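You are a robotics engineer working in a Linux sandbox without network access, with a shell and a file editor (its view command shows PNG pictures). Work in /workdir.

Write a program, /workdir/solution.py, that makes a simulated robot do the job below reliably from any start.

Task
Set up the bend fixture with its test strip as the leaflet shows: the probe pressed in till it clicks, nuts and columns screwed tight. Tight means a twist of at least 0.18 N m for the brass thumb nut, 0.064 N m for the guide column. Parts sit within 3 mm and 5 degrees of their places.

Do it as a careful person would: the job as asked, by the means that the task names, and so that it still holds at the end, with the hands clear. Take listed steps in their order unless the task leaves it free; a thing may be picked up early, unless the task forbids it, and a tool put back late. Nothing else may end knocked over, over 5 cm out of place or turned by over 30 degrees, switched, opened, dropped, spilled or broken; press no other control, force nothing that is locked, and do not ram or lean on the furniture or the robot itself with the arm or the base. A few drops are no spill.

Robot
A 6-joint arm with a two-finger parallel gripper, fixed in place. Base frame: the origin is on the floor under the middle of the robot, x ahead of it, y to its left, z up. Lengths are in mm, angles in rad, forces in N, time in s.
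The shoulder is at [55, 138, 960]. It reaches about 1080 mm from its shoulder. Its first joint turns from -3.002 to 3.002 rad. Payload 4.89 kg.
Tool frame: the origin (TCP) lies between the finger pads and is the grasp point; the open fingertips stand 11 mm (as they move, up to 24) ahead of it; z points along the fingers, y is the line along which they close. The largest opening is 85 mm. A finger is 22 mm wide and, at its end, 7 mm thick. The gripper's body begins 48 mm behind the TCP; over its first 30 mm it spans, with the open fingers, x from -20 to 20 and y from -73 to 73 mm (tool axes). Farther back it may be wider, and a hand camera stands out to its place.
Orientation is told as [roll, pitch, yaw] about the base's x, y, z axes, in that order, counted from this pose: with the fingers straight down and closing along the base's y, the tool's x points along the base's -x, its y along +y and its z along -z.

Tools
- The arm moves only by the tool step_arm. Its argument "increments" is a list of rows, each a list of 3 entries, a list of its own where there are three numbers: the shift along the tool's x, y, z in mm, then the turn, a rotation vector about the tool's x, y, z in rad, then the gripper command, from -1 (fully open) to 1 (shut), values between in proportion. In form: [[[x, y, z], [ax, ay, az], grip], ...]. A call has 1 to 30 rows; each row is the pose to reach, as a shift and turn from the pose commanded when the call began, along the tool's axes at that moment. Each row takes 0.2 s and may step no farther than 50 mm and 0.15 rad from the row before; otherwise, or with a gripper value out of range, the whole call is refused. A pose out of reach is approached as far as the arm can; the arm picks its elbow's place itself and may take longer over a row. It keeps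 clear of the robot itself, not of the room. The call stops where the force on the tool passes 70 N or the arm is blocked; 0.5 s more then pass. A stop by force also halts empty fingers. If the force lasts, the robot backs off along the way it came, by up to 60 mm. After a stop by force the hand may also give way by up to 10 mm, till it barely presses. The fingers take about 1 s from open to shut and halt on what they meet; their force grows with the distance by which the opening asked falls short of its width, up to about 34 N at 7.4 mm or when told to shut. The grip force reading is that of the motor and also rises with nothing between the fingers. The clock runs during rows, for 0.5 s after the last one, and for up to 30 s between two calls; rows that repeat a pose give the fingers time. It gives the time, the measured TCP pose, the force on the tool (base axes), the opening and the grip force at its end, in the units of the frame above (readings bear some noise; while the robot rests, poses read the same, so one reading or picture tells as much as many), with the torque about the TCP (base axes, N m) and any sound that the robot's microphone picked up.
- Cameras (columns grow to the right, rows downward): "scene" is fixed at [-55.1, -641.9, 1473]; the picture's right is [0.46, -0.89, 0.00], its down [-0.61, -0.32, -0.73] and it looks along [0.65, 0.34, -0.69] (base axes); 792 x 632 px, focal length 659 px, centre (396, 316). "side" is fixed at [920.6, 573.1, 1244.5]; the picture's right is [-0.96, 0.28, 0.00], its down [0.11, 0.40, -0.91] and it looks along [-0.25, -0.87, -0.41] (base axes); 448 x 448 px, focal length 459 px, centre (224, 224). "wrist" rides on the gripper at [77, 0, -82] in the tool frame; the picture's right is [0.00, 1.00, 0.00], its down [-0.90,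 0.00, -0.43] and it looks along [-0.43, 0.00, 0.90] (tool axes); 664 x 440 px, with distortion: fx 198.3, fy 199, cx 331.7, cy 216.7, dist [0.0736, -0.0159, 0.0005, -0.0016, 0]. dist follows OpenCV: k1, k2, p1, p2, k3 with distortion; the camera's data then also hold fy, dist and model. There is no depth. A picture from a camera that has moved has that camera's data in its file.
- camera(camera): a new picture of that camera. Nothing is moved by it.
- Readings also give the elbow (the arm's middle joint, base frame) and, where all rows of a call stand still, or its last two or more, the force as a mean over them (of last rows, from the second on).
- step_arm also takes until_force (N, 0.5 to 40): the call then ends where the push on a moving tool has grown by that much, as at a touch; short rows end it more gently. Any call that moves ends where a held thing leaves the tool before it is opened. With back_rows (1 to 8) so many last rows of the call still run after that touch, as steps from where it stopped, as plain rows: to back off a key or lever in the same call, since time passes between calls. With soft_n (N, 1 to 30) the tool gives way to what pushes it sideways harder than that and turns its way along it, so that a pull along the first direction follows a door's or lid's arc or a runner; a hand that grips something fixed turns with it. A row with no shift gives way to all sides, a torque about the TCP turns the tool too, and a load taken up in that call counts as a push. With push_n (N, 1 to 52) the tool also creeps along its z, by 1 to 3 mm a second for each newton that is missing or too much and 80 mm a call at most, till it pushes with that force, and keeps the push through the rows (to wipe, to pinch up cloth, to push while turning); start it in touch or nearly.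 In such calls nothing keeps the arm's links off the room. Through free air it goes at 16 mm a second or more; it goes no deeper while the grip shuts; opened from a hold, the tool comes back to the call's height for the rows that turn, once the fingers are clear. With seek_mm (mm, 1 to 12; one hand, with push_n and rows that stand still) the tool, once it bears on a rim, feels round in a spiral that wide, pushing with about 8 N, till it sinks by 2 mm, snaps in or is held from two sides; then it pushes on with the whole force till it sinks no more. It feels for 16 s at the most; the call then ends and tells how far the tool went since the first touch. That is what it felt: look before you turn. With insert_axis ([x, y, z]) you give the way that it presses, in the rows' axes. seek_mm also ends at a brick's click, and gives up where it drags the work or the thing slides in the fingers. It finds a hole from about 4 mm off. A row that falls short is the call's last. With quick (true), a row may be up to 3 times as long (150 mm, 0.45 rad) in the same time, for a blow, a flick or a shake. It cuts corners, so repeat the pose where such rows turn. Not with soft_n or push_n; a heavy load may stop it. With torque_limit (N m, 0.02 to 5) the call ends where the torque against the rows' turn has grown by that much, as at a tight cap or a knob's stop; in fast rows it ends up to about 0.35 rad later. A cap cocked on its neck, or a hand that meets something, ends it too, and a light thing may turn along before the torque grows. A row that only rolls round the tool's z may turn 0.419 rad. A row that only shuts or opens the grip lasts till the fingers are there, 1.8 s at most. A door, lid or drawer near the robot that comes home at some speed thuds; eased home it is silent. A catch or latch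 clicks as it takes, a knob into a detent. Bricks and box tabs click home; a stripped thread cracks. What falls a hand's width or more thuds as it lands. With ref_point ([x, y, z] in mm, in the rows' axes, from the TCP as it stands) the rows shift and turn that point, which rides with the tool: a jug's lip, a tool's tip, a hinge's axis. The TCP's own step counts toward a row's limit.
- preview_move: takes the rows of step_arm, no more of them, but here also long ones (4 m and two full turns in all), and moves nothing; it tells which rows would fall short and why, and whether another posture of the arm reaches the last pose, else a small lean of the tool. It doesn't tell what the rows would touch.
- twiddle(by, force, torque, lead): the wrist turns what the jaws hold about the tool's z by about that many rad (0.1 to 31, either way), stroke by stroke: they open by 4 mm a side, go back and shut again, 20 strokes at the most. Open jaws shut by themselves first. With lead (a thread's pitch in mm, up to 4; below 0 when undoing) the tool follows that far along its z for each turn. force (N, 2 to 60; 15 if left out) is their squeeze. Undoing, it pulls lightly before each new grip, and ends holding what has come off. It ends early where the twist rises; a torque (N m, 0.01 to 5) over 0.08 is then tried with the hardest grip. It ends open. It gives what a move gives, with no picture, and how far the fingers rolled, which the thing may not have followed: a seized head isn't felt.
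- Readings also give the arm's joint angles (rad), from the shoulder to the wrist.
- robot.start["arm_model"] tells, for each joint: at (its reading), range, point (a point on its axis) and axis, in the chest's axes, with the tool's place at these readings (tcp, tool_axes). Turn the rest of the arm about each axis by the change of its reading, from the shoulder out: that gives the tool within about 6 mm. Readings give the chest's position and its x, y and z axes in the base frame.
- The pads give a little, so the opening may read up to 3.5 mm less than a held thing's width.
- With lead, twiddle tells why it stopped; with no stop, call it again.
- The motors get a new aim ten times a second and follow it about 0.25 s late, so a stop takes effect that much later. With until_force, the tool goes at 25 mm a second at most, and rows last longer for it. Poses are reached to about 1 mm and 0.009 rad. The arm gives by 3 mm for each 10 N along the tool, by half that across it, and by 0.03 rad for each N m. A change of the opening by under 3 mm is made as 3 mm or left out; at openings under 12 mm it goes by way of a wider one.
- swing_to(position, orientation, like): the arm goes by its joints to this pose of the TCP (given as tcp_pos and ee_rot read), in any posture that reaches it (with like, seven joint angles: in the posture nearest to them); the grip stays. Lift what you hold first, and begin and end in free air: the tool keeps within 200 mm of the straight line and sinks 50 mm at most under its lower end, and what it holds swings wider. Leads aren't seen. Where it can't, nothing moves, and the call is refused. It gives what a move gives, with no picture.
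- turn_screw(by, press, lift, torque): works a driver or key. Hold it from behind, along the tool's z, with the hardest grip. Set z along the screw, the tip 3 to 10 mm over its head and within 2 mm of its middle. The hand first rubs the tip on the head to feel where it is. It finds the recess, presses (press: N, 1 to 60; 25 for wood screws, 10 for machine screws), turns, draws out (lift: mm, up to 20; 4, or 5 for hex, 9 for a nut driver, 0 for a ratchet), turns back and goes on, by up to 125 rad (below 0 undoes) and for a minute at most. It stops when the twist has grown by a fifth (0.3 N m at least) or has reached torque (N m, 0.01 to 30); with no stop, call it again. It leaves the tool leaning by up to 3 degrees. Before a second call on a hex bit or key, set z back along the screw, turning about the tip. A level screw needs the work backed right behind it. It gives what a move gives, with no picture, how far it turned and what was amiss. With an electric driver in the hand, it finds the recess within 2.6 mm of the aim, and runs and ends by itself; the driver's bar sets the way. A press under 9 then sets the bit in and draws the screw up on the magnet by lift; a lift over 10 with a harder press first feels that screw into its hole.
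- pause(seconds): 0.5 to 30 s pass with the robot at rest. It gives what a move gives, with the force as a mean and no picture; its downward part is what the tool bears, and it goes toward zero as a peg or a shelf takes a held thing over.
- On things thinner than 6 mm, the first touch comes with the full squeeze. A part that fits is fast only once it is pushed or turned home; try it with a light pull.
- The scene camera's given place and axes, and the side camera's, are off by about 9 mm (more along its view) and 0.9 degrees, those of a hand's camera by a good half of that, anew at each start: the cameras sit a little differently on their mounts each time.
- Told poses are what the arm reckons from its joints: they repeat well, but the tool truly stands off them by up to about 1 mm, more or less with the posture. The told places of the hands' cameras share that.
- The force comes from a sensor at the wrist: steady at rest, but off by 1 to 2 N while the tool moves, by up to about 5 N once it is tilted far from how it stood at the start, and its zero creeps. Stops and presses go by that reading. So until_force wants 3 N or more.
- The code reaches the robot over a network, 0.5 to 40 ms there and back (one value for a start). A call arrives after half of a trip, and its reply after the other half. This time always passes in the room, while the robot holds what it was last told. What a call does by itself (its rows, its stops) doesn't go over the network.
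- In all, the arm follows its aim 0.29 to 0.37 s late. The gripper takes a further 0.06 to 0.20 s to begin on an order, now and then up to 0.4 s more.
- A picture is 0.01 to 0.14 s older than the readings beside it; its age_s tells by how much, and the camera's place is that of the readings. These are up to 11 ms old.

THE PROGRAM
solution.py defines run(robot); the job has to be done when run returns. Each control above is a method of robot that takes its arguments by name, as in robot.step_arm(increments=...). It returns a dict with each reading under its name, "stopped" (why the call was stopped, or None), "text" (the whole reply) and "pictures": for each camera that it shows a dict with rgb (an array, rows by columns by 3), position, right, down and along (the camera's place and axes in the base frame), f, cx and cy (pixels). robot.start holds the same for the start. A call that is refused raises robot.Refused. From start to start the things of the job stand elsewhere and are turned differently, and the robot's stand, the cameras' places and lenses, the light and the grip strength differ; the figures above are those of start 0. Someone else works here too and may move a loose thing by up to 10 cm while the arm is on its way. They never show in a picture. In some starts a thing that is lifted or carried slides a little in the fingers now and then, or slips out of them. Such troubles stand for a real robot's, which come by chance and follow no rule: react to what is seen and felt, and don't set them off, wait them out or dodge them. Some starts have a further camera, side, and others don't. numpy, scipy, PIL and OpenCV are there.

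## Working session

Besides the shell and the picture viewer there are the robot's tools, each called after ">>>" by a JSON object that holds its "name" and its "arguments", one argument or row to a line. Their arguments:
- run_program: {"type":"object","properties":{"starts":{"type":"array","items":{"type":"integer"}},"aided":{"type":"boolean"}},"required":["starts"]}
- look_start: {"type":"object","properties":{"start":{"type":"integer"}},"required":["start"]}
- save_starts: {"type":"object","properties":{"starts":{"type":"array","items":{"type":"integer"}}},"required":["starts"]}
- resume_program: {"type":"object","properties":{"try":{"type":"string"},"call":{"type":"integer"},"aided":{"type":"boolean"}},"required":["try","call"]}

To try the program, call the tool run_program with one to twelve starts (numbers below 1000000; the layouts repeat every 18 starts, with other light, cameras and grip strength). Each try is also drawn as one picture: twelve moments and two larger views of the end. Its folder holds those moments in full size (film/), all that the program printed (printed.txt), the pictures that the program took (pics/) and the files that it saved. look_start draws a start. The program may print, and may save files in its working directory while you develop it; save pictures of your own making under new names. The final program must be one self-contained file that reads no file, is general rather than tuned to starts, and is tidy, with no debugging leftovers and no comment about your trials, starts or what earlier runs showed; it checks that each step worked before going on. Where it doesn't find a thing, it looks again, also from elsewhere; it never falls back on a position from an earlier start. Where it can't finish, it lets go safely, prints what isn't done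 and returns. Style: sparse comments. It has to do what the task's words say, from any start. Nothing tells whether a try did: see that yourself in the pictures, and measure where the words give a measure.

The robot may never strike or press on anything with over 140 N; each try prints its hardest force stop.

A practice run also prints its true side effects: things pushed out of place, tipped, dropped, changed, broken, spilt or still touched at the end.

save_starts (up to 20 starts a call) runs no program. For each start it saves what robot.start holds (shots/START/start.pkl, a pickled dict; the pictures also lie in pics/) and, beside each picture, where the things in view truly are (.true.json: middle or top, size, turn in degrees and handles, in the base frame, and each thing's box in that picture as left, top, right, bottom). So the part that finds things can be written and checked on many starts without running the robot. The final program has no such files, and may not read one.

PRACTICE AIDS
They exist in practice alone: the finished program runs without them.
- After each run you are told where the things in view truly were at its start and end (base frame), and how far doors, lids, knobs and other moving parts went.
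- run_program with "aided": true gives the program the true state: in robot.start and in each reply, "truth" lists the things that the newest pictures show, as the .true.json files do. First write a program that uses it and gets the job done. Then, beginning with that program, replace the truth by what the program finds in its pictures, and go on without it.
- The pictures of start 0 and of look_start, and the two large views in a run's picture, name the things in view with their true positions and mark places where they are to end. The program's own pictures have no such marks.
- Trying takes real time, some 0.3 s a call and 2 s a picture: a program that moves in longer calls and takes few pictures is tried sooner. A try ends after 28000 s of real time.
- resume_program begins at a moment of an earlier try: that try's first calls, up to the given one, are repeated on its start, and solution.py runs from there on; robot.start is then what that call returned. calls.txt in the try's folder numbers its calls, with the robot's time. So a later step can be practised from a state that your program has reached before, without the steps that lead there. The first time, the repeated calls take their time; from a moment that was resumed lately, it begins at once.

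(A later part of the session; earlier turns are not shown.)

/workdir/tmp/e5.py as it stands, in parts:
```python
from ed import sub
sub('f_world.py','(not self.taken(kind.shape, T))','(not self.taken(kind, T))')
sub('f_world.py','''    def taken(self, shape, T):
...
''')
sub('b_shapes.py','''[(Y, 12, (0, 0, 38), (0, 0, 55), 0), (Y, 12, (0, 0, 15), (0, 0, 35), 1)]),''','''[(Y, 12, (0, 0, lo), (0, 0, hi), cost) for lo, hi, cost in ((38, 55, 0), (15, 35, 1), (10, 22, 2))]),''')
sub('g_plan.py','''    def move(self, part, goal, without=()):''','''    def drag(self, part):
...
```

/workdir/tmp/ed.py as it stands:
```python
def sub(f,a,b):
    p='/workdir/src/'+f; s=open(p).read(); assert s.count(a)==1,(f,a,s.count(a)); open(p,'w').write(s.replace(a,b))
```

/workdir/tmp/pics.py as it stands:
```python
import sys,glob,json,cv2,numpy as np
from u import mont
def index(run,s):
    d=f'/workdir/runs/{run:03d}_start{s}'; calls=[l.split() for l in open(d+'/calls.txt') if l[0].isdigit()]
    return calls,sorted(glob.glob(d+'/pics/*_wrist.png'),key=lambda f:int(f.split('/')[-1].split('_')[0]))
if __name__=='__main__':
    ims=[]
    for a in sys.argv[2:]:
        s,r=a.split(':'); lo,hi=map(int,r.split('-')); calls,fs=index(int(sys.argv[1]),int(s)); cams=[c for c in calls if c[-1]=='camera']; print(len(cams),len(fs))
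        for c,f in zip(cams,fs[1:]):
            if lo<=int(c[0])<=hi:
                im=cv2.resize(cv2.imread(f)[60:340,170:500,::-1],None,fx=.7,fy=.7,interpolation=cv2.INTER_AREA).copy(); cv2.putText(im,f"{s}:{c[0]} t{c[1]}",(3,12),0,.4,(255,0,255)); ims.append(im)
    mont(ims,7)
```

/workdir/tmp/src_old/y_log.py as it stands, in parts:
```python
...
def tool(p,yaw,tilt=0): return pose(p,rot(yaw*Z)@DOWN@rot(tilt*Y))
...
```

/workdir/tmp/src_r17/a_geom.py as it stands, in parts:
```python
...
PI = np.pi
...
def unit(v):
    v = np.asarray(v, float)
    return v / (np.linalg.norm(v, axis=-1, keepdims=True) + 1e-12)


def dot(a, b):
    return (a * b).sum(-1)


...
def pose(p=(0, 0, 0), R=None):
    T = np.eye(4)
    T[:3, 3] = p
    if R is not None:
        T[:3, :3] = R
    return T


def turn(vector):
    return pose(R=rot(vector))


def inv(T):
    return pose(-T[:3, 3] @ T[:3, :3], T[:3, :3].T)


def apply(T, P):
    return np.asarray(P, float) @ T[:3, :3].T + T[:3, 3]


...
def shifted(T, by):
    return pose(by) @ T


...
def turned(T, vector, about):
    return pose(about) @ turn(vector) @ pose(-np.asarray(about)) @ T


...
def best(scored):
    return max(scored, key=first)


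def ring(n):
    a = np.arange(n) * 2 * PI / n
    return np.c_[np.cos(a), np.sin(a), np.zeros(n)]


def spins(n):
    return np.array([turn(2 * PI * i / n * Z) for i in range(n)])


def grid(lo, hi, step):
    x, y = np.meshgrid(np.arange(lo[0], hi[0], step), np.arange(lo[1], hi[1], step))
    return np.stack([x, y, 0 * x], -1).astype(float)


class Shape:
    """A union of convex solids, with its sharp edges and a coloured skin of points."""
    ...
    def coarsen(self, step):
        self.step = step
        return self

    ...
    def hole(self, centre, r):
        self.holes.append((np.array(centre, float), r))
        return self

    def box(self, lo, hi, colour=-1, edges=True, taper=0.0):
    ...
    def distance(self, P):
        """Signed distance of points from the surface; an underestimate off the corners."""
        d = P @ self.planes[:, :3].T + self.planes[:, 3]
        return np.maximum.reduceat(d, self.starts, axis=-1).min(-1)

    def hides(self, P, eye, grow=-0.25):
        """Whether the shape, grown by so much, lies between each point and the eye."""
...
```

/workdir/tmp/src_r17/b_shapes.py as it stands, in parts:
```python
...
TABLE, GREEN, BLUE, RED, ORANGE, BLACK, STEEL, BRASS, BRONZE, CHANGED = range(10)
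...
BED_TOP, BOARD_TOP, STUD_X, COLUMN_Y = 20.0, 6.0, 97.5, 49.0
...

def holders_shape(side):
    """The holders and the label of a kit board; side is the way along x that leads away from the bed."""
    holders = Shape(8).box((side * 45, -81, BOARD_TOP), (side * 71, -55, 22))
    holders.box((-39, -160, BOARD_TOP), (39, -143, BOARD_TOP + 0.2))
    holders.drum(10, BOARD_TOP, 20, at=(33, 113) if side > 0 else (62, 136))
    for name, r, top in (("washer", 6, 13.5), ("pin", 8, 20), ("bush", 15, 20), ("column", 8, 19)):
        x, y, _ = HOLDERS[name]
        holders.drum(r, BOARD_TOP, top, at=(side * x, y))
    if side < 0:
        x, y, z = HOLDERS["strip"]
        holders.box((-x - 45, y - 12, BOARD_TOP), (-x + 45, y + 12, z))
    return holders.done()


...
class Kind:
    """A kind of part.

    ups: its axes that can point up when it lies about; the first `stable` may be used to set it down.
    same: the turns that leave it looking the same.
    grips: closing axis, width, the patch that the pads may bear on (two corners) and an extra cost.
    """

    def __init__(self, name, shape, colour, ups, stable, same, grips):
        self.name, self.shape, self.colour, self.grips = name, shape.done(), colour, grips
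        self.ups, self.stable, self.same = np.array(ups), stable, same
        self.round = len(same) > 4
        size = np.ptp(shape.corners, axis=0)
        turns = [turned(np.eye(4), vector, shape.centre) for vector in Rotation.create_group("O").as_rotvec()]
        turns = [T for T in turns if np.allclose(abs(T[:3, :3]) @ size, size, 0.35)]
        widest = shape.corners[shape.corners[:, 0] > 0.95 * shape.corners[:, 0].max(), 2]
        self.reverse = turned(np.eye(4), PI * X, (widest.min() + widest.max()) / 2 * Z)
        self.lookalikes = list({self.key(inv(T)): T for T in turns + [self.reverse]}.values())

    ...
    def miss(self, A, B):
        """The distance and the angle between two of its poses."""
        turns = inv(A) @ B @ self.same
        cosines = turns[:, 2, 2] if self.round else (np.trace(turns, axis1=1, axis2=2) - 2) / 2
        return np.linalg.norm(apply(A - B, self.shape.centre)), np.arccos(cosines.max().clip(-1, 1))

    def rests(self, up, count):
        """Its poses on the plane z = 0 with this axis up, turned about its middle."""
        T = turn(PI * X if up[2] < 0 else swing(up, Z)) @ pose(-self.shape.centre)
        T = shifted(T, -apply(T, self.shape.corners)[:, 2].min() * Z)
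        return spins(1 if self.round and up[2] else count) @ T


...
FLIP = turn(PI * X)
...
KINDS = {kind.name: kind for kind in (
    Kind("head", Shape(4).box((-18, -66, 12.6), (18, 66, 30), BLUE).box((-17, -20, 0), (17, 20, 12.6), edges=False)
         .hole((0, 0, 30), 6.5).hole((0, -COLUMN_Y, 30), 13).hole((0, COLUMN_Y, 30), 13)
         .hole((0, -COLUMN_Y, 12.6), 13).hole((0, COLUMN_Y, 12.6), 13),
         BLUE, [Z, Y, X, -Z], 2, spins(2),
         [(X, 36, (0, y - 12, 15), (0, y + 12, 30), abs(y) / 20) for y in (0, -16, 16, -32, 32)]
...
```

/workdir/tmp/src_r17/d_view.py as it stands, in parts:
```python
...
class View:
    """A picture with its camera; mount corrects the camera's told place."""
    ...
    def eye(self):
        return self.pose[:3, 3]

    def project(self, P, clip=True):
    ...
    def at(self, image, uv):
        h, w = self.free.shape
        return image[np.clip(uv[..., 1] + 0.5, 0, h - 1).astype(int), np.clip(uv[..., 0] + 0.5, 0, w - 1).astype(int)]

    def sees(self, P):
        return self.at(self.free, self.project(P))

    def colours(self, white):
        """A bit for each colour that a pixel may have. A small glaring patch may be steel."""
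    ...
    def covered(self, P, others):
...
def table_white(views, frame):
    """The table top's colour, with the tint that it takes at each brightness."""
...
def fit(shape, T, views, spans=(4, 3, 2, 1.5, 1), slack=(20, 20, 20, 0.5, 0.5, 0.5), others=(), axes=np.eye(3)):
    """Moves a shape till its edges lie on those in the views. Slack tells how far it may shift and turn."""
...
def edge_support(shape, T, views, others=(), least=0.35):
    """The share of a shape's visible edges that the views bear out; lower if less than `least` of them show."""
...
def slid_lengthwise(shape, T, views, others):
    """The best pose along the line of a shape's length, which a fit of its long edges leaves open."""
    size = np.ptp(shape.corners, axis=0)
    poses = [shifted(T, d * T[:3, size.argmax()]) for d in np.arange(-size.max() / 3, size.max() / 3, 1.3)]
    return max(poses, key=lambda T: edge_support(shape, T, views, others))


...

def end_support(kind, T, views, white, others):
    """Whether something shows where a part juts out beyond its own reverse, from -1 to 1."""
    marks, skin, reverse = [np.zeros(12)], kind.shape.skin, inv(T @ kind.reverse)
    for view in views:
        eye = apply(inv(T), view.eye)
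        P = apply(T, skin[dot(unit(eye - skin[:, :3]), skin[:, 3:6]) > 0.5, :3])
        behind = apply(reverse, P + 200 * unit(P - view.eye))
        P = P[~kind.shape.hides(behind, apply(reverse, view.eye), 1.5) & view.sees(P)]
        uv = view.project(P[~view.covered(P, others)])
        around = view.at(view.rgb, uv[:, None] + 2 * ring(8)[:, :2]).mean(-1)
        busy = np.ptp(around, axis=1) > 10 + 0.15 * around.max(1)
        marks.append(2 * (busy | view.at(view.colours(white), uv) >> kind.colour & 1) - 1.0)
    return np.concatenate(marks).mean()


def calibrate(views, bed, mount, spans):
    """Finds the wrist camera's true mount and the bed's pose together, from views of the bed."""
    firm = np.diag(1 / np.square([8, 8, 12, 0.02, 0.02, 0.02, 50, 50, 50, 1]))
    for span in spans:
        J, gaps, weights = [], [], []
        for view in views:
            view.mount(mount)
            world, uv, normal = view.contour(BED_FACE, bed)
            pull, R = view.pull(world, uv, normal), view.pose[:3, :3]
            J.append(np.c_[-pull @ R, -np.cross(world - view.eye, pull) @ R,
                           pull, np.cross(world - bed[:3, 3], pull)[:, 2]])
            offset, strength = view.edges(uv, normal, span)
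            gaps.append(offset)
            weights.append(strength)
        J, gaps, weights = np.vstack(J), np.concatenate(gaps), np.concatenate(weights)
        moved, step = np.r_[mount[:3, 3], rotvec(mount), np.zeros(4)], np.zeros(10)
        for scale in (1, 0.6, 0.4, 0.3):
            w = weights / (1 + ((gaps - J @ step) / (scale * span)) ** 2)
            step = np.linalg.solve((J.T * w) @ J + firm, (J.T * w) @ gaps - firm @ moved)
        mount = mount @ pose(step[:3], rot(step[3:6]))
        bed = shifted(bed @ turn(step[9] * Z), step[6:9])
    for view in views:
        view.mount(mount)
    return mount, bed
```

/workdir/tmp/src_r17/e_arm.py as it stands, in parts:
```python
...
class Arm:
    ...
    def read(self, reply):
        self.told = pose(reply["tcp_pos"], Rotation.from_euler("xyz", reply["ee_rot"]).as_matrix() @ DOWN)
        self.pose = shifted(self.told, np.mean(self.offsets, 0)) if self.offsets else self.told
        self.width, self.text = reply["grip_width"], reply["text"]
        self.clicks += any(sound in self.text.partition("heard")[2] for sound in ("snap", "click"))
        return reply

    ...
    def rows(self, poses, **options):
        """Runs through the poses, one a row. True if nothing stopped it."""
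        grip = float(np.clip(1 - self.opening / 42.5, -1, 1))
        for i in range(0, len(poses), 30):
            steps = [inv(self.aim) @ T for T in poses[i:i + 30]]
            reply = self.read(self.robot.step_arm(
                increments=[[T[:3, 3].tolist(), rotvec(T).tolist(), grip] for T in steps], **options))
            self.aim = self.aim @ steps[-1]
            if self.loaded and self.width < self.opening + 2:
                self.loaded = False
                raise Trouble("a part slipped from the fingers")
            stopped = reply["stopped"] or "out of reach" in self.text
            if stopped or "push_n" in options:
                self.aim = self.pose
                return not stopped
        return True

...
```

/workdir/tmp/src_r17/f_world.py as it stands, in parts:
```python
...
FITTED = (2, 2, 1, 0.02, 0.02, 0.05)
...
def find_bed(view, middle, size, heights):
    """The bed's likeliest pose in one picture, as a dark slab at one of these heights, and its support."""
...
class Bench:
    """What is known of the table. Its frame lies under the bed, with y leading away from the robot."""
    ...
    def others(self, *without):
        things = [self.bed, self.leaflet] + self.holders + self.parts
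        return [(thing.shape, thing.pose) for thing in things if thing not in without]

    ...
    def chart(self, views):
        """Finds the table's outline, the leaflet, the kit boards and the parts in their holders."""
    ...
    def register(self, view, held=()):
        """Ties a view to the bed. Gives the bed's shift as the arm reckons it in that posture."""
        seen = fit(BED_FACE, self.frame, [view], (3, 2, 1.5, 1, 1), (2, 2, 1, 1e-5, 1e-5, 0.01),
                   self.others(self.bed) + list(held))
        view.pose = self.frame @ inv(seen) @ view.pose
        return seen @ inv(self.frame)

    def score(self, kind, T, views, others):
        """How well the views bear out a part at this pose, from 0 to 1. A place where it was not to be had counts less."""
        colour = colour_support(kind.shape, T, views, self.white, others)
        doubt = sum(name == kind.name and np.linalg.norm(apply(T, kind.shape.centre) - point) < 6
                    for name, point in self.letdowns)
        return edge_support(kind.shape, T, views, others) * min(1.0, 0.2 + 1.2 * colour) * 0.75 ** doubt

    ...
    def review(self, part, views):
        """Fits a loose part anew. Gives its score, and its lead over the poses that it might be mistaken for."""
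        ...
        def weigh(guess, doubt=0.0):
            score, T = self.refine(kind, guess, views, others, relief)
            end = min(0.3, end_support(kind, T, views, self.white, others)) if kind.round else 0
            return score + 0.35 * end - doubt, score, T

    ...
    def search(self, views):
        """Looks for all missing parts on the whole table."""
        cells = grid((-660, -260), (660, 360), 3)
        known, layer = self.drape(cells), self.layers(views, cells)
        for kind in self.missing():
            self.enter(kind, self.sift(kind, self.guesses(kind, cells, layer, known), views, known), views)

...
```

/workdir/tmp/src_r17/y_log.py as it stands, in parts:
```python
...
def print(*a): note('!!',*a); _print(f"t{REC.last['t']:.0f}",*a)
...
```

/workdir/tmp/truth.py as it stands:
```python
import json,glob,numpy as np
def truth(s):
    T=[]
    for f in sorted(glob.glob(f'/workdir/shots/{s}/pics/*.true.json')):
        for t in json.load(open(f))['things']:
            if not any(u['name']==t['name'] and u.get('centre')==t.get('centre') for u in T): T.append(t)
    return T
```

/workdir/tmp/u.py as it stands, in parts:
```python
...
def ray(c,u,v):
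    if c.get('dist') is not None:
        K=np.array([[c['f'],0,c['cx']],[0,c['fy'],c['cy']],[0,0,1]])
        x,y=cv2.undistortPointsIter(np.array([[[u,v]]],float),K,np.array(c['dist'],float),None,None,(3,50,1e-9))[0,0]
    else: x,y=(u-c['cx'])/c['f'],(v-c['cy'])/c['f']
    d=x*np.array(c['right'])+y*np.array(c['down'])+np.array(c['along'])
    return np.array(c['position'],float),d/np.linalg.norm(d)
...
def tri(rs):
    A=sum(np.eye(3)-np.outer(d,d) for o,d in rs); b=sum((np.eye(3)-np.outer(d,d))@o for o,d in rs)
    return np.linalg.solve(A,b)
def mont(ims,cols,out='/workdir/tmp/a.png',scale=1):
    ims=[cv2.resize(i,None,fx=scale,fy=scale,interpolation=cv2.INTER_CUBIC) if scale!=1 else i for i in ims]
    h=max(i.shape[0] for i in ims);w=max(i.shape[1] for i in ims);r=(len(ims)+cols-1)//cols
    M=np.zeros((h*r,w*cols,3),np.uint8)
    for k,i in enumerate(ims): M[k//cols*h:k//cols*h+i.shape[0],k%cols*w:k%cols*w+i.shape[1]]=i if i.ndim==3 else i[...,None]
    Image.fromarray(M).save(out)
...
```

View /workdir/tmp/a.png

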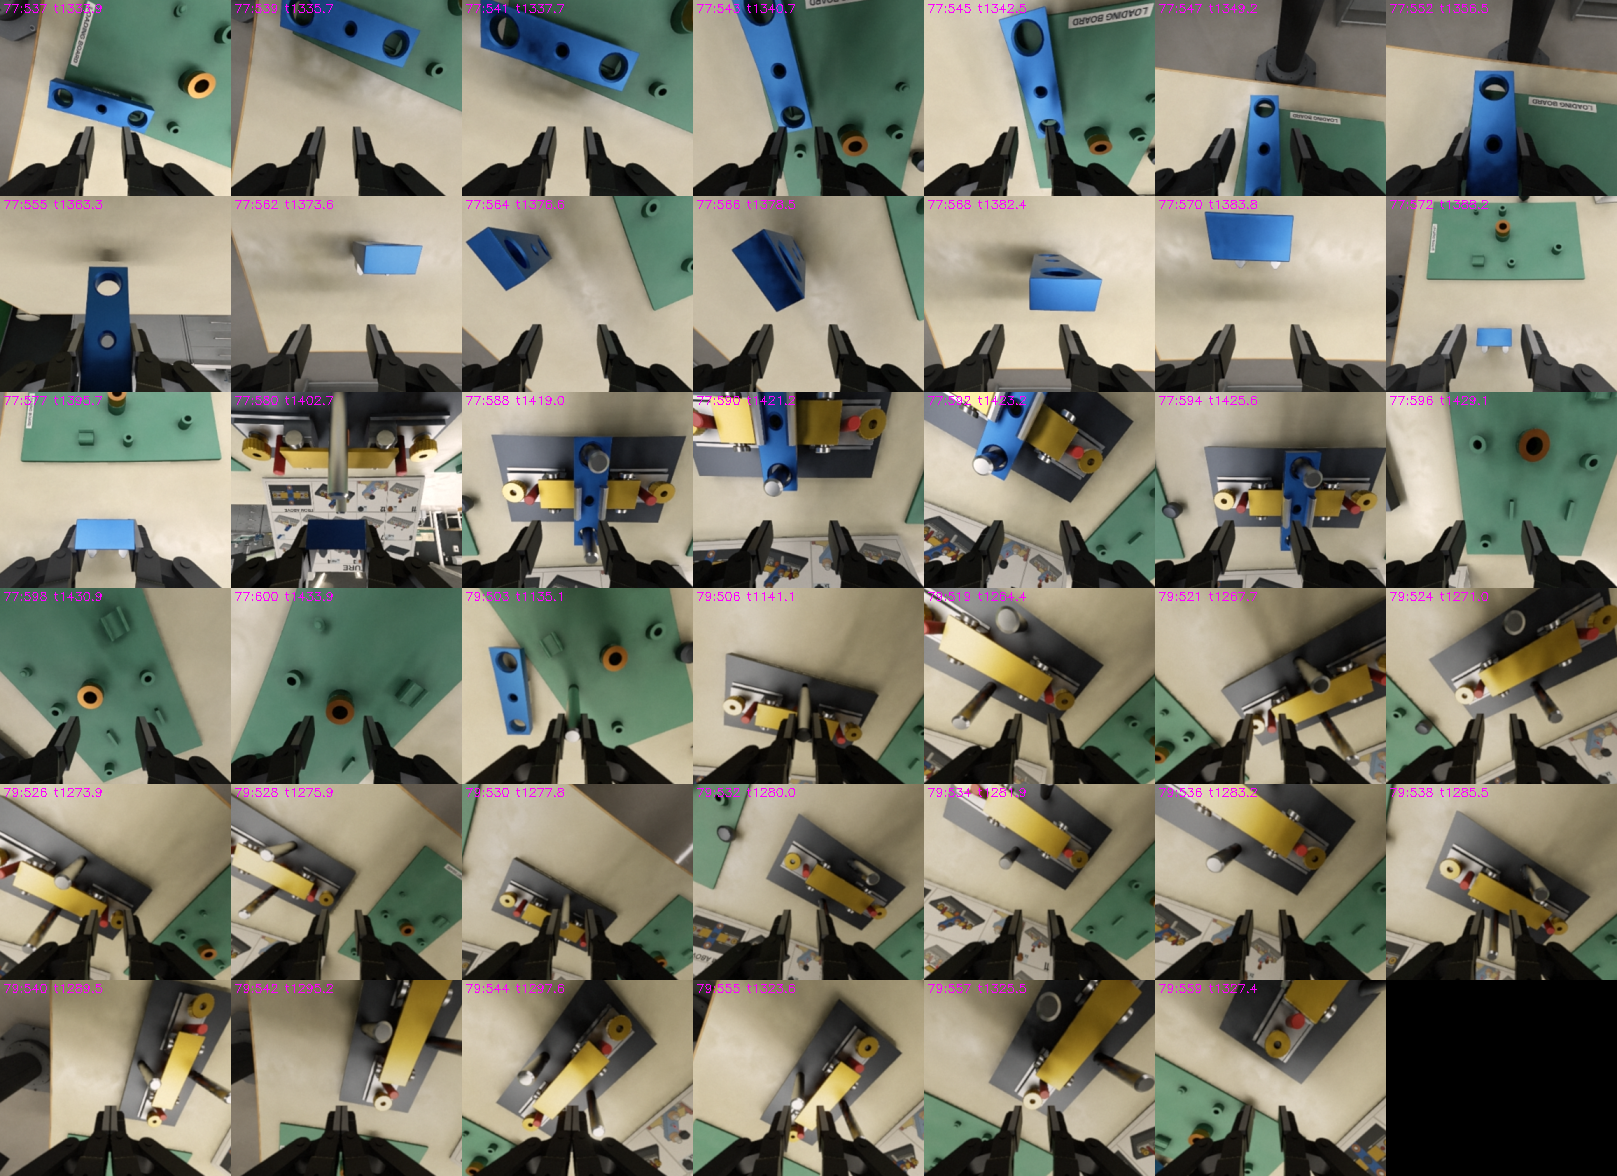

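```bash
cd /workdir/tmp; sed -n '505,556p' ../runs/017_start79/calls.txt | tr '\n' ';' | sed 's/ s / /g; s/step_arm/s/g; s/camera/c/g'; cat > n1.py <<'E'
from dev import *
import pics
def pv(run,s):
    calls,fs=pics.index(run,s); cams=[int(c[0]) for c in calls if c[-1]=='camera']; D=dict(zip(cams,fs[1:]))
    def get(n,mount=None,w=0):
        c=json.load(open(D[n][:-3]+'json')); c['rgb']=cv2.imread(D[n])[...,::-1]; return View(c,mount,w)
    vs=[get(n) for n in cams[:8]]
    _,bed=find_bed(vs[0],vs[0].tool[:3,3],250,[740])
    if bed[:2,1]@bed[:2,3]<0: bed=bed@turn(PI*Z)
    m,bed=calibrate(vs,bed,np.eye(4),(16,12,9,6,4,3,2,1.5,1,1))
    return (lambda n,w=50:get(n,m,w)),bed
if __name__=='__main__':
    g,bed=pv(17,77); K=KINDS['head']; vs=[g(n) for n in(588,590,592,594)]
    T=fit(K.shape,bed@pose((0,0,89.6))@FLIP,vs); print(inv(bed)@T); ims=[]
    def rect(v,T,o,a,b):
        G=grid((-30,-30),(30,30),.2); P=apply(T,o+G[...,:1]*a+G[...,1:2]*b); im=cv2.remap(v.rgb,v.project(P).astype(np.float32),None,cv2.INTER_CUBIC).clip(0,255).astype(np.uint8); im[::25,::25]=255,0,0; im[1::50,::50]=im[::50,1::50]=255,0,0; return im
    for v in vs: ims.append(rect(v,T,2*Z,X,Y))
    vs=[g(n) for n in(562,564,566,568,570)]; c=tri([ray(dict(position=v.eye,right=v.pose[:3,0],down=v.pose[:3,1],along=v.pose[:3,2],f=198,cx=331,cy=216),170+u/.7,60+w/.7) for v,(u,w) in zip(vs,((160,63),(37,63),(67,88),(140,98),(96,40)))])
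    T=best([(edge_support(K.shape,F,vs),F) for F in(fit(K.shape,shifted(R,c*(1,1,0)+bed[2,3]*Z),vs,(8,6,4,3,2,1)) for R in K.rests(Y,24))])[1]
    for v in(vs[0],vs[4],g(572),g(577)): ims.append(rect(v,T,20*Y+21.3*Z,X,Z))
    mont(ims,4)
E
python3 n1.py
```

```text
505 1141.1 s;506 1141.1 c;507 1142.2 s;508 1143.1 s;509 1145.2 s;510 1146.4 s;511 1147.3 s;512 1148.1 s;513 1212.0 twiddle;514 1212.9 s;515 1213.7 s;516 1260.4 twiddle;517 1262.0 s;518 1264.4 s;519 1264.4 c;520 1267.7 s;521 1267.7 c;522 1269.5 s;523 1271.0 s;524 1271.0 c;525 1273.9 s;526 1273.9 c;527 1275.9 s;528 1275.9 c;529 1277.8 s;530 1277.8 c;531 1280.0 s;532 1280.0 c;533 1281.9 s;534 1281.9 c;535 1283.2 s;536 1283.2 c;537 1285.5 s;538 1285.5 c;539 1289.5 s;540 1289.5 c;541 1295.2 s;542 1295.2 c;543 1297.6 s;544 1297.6 c;545 1299.7 s;546 1301.4 s;547 1302.2 s;548 1303.1 s;549 1306.3 s;550 1307.2 s;551 1308.0 s;552 1320.5 twiddle;553 1322.1 s;554 1323.6 s;555 1323.6 c;556 1325.5 s;[[ 1.    0.01  0.    0.94]
 [ 0.   -1.    0.   -0.48]
 [ 0.   -0.   -1.   89.78]
 [ 0.    0.    0.    1.  ]]
```

View /workdir/tmp/a.png

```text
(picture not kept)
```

```bash
cd /workdir/tmp; cat > e6.py <<'E'
from ed import sub
sub('b_shapes.py','''    Kind("head", Shape(4).box((-18, -66, 12.6), (18, 66, 30), BLUE).box((-17, -20, 0), (17, 20, 12.6), edges=False)
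         .hole((0, 0, 30), 6.5).hole((0, -COLUMN_Y, 30), 13).hole((0, COLUMN_Y, 30), 13)
         .hole((0, -COLUMN_Y, 12.6), 13).hole((0, COLUMN_Y, 12.6), 13),
         BLUE, [Z, Y, X, -Z], 2, spins(2),''','''    Kind("head", head_shape(), BLUE, [Z, Y, X, -Z], 2, spins(2),''')
sub('b_shapes.py','''def holders_shape''','''def head_shape():
    head = Shape(2.5)
    for side in (-1, 1):
        head.box((side * 11, -19, 0), (side * 17, 19, 12.6), edges=False)
    head.coarsen(4).box((-18, -66, 12.6), (18, 66, 30), BLUE)
    for (y, r), z in itertools.product(((-COLUMN_Y, 13), (0, 6.5), (COLUMN_Y, 13)), (12.6, 30)):
        head.hole((0, y, z), r)
    return head


def holders_shape''')
s=open('/workdir/src/d_view.py').read()
a=s.index('def end_support'); b=s.index('def calibrate')
s=s[:a]+'''def end_support(kind, T, views, white, others):
    """Whether something shows where a part juts out beyond its own reverse, from -1 to 1."""
    marks, skin, reverse = [np.zeros(12)], kind.shape.skin, inv(T @ kind.reverse)
    skin = skin[kind.shape.distance(apply(kind.reverse, skin[:, :3])) > 1.5]
    for view in views:
        eye, P = apply(inv(T), view.eye), apply(T, skin[:, :3])
        shown = (dot(unit(eye - skin[:, :3]), skin[:, 3:6]) > 0.5) & ~kind.shape.hides(skin[:, :3], eye)
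        shown &= view.sees(P) & ~view.covered(P, others)
        backed = kind.shape.hides(apply(reverse, P + 200 * unit(P - view.eye)), apply(reverse, view.eye), 1.5)
        uv, bare = view.project(P), skin[:, 6] < 0
        around = view.at(view.rgb, uv[:, None] + 2 * ring(8)[:, :2]).mean(-1)
        busy = np.ptp(around, axis=1) > 10 + 0.15 * around.max(1)
        own, steel = (view.at(view.colours(white), uv) >> colour & 1 > 0 for colour in (kind.colour, STEEL))
        # In front of the part's body, only bare steel against paint can be told.
        shown &= ~backed | (bare & (kind.colour < BLACK))
        marks.append(2.0 * np.where(backed, ~own, busy | np.where(bare, steel, own))[shown] - 1)
    return np.concatenate(marks).mean()


'''+s[b:]
open('/workdir/src/d_view.py','w').write(s)
sub('f_world.py','''others)) if kind.round else 0
''','''others))
''')
sub('b_shapes.py','''        widest = shape.corners[shape.corners[:, 0] > 0.95 * shape.corners[:, 0].max(), 2]
        self.reverse = turned(np.eye(4), PI * X, (widest.min() + widest.max()) / 2 * Z)
''','''        widest = shape.corners[shape.corners[:, 0] > 0.95 * shape.corners[:, 0].max(), 2]
        self.reverse = turned(np.eye(4), PI * X * (len(same) > 1), (widest.min() + widest.max()) / 2 * Z)
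''')
sub('b_shapes.py','''    same: the turns that leave it looking the same.
''','''    same: the turns that leave it looking the same; its reverse leaves only its widest piece so.
''')
E
python3 e6.py; cat > n2.py <<'E'
from n1 import *
g,bed=pv(17,77); K=KINDS['head']; B=Bench(bed); sv=[g(n,0) for n in range(18,47,2)]; B.chart(sv); B.search(sv)
p=[p for p in B.parts if p.kind is K][0]; B.parts=[p]
def both(vs): print(B.review(p,vs),p.pose[2,:3],[round(end_support(K,T,vs,B.white,B.others(p)),2) for T in(p.pose,p.pose@K.reverse)])
both([g(537),g(539)]); both([g(n) for n in(537,539,541,543,545)])
vs=[g(n) for n in(562,564,566,568,570)]; c=tri([ray(dict(position=v.eye,right=v.pose[:3,0],down=v.pose[:3,1],along=v.pose[:3,2],f=198,cx=331,cy=216),170+u/.7,60+w/.7) for v,(u,w) in zip(vs,((160,63),(37,63),(67,88),(140,98),(96,40)))])
p.pose=best([(edge_support(K.shape,F,vs),F) for F in(fit(K.shape,shifted(R,c*(1,1,0)+bed[2,3]*Z),vs,(8,6,4,3,2,1)) for R in K.rests(Y,24))])[1]
both(vs[:2]); both(vs); p.pose=bed@pose((0,0,89.6))@FLIP; both([g(588),g(590)])
G=bed@pose((0,0,59.6)); vs=[g(588),g(590)]; S=fit(K.shape,G,vs,slack=FITTED); print('verify flipped head',B.score(K,S,vs,[]),K.miss(S,G))
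g,bed=pv(17,79); K=KINDS['column']; B=Bench(bed); B.white=table_white([g(n,0) for n in range(18,47,2)],bed)
for ns in((519,521),(555,557)):
    vs=[g(n,24) for n in ns]; [B.register(v) for v in vs]; G=bed@pose((0,-49,9.8)); S=fit(K.shape,G,vs,slack=FITTED,others=B.others()); print('column',B.score(K,S,vs,B.others()),edge_support(K.shape,S,vs,B.others()),K.miss(S,G))
E
python3 n2.py; bash two.sh v2.py pin bush nut pad column probe head block strip roller | grep -v "^15 40"
```

```text
15 37 194 nut 0.54 0.10 err 722.9 moved 0.7 2 up 0.0 [424. -14.  14.]
15 37 315 roller 0.53 0.53 err 2.9 moved 2.8 2 up -0.0 [ -90. -103.    6.]
16 54 89 probe 0.58 0.09 err 1.6 moved 0.0 0 up -0.0 [ -69. -112.   10.]
16 58 418 nut 0.57 0.08 err 91.8 moved 0.0 0 up -1.0 [133.  79.  11.]
16 58 1148 column 0.60 0.08 err 99.0 moved 0.0 0 up -0.1 [-207.   88.   11.]
16 64 778 roller 0.63 0.63 err 1.3 moved 3.6 10 up 0.2 [ 77. -24.  35.]
16 64 1340 bush 0.52 0.11 err 14.7 moved 0.0 0 up -1.0 [ -0.  49. 103.]
16 64 1359 bush 0.69 0.51 err 1.8 moved 14.0 180 up 0.0 [-15. 135.  15.]
16 68 59 probe 0.58 0.06 err 0.9 moved 0.0 0 up -0.0 [-175. -111.   10.]
16 68 367 nut 0.34 0.00 err 7.7 moved 6.0 82 up 0.1 [-99.  -0.  58.]
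16 68 494 roller 0.40 0.40 err 4.1 moved 0.1 0 up 0.0 [-49.  -0.  49.]
16 68 574 pin 0.36 0.20 err 10.3 moved 0.5 180 up 1.0 [71. -1. 58.]
16 68 599 pin 0.69 0.38 err 1.6 moved 9.1 177 up 0.1 [-102. -127.    7.]
16 68 641 pin 0.52 0.04 err 0.7 moved 0.0 0 up 0.3 [ 74. -32.  32.]
block [0.22 0.22 0.23 0.24 0.26 0.27 0.27 0.27 0.28 0.28 0.28 0.28 0.29 0.32 0.32 0.33 0.34 0.35 0.38]
bush [0.11 0.51]
column [0.08 0.11 0.15 0.31]
head [0.15 0.2  0.21 0.21 0.22 0.25 0.26 0.3  0.33 0.44 0.52 0.53 0.62 0.63]
nut [0.   0.08 0.1  0.18 0.18 0.2  0.2  0.22 0.22 0.22 0.24 0.27 0.27 0.29 0.3  0.31 0.32]
pad [0.2  0.23 0.27 0.29 0.32 0.32 0.34]
pin [0.04 0.18 0.19 0.19 0.2  0.24 0.25 0.29 0.38 0.45]
probe [0.06 0.09 0.14 0.15 0.16 0.16 0.17 0.18 0.19 0.21 0.21 0.22]
roller [0.34 0.4  0.44 0.46 0.48 0.49 0.51 0.51 0.52 0.53 0.53 0.53 0.54 0.54 0.56 0.57 0.57 0.6  0.6  0.63 0.63 0.64]
strip [0.67 0.68]
16 57 493 pin 0.63 0.06 err 1.2 moved 0.6 0 up -0.0 [168.  14.   6.]
16 57 565 pin 0.67 0.08 err 1.5 moved 0.0 0 up 0.0 [-70.   1.  60.]
16 57 767 column 0.37 0.09 err 99.0 moved 0.0 0 up -0.0 [275.  80.  14.]
16 57 1006 bush 0.45 0.09 err 13.9 moved 0.0 0 up -1.0 [ -0.  49. 103.]
16 57 1133 bush 0.53 0.10 err 13.9 moved 0.0 0 up -1.0 [  0. -49. 103.]
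16 57 1152 bush 0.63 0.45 err 1.6 moved 14.0 180 up -0.0 [ -89. -142.   15.]
16 60 714 column 0.58 0.01 err 99.0 moved 0.0 0 up -0.0 [ 179. -200.    8.]
16 66 834 pin 0.30 0.12 err 2.0 moved 10.0 180 up 1.0 [-70.  -0.  47.]
16 66 853 pin 0.66 0.32 err 1.8 moved 9.1 180 up -0.0 [ 10. 143.   6.]
16 66 896 pin 0.50 0.13 err 2.4 moved 9.7 178 up 0.3 [-75. -35.  31.]
16 66 1065 head 0.59 0.12 err 1.8 moved 12.6 180 up 0.0 [158.  13.  18.]
16 66 1084 head 0.66 0.06 err 1.7 moved 12.6 180 up 0.0 [526. -11.  66.]
16 66 1091 head 0.69 0.17 err 1.6 moved 12.6 180 up 0.0 [526. -11.  66.]
16 66 1098 head 0.67 0.19 err 1.5 moved 12.5 180 up 0.0 [526. -11.  66.]
16 66 1105 head 0.66 0.17 err 1.4 moved 12.6 180 up 0.0 [526. -11.  66.]
16 71 366 nut 0.50 0.10 err 99.0 moved 0.1 0 up -1.0 [-187.  -30.   11.]
16 71 747 column 0.47 0.31 err 99.0 moved 7.7 180 up 0.0 [102. 183.   8.]
16 71 805 column 0.51 0.07 err 99.0 moved 0.3 1 up -0.0 [ 20. 157.   8.]
block [0.17 0.21 0.22 0.24 0.24 0.26 0.28 0.29 0.3  0.3  0.32 0.32 0.33 0.33 0.34 0.35]
bush [0.09 0.1  0.16 0.22 0.22 0.24 0.29 0.35 0.37 0.38 0.45]
column [0.01 0.02 0.03 0.04 0.07 0.09 0.17 0.29 0.31 0.34 0.35]
head [0.06 0.12 0.13 0.17 0.17 0.19 0.25 0.28 0.42 0.47 0.49 0.5  0.52]
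nut [0.1  0.13 0.16 0.18 0.19 0.2  0.21 0.22 0.22 0.23 0.23 0.23 0.25 0.25 0.27 0.27 0.27 0.29 0.3  0.33]
pad [0.14 0.15 0.2  0.22 0.22 0.25 0.33]
pin [0.06 0.08 0.12 0.13 0.21 0.32 0.57]
probe [0.13 0.13 0.13 0.14 0.15 0.17 0.18 0.24 0.25 0.31 0.59]
roller [0.3  0.41 0.46 0.48 0.49 0.49 0.5  0.5  0.51 0.52 0.52 0.52 0.53 0.54 0.55 0.55 0.59]
strip [0.66 0.67 0.69 0.72 0.73 0.74 0.74 0.77]Traceback (most recent call last):
  File "/workdir/tmp/n2.py", line 2, in <module>
    g,bed=pv(17,77); K=KINDS['head']; B=Bench(bed); sv=[g(n,0) for n in range(18,47,2)]; B.chart(sv); B.search(sv)
                                                        ~^^^^^
  File "/workdir/tmp/n1.py", line 11, in <lambda>
    return (lambda n,w=50:get(n,m,w)),bed
                          ~~~^^^^^^^
  File "/workdir/tmp/n1.py", line 6, in get
    c=json.load(open(D[n][:-3]+'json')); c['rgb']=cv2.imread(D[n])[...,::-1]; return View(c,mount,w)
                     ~^^^
KeyError: 18
```

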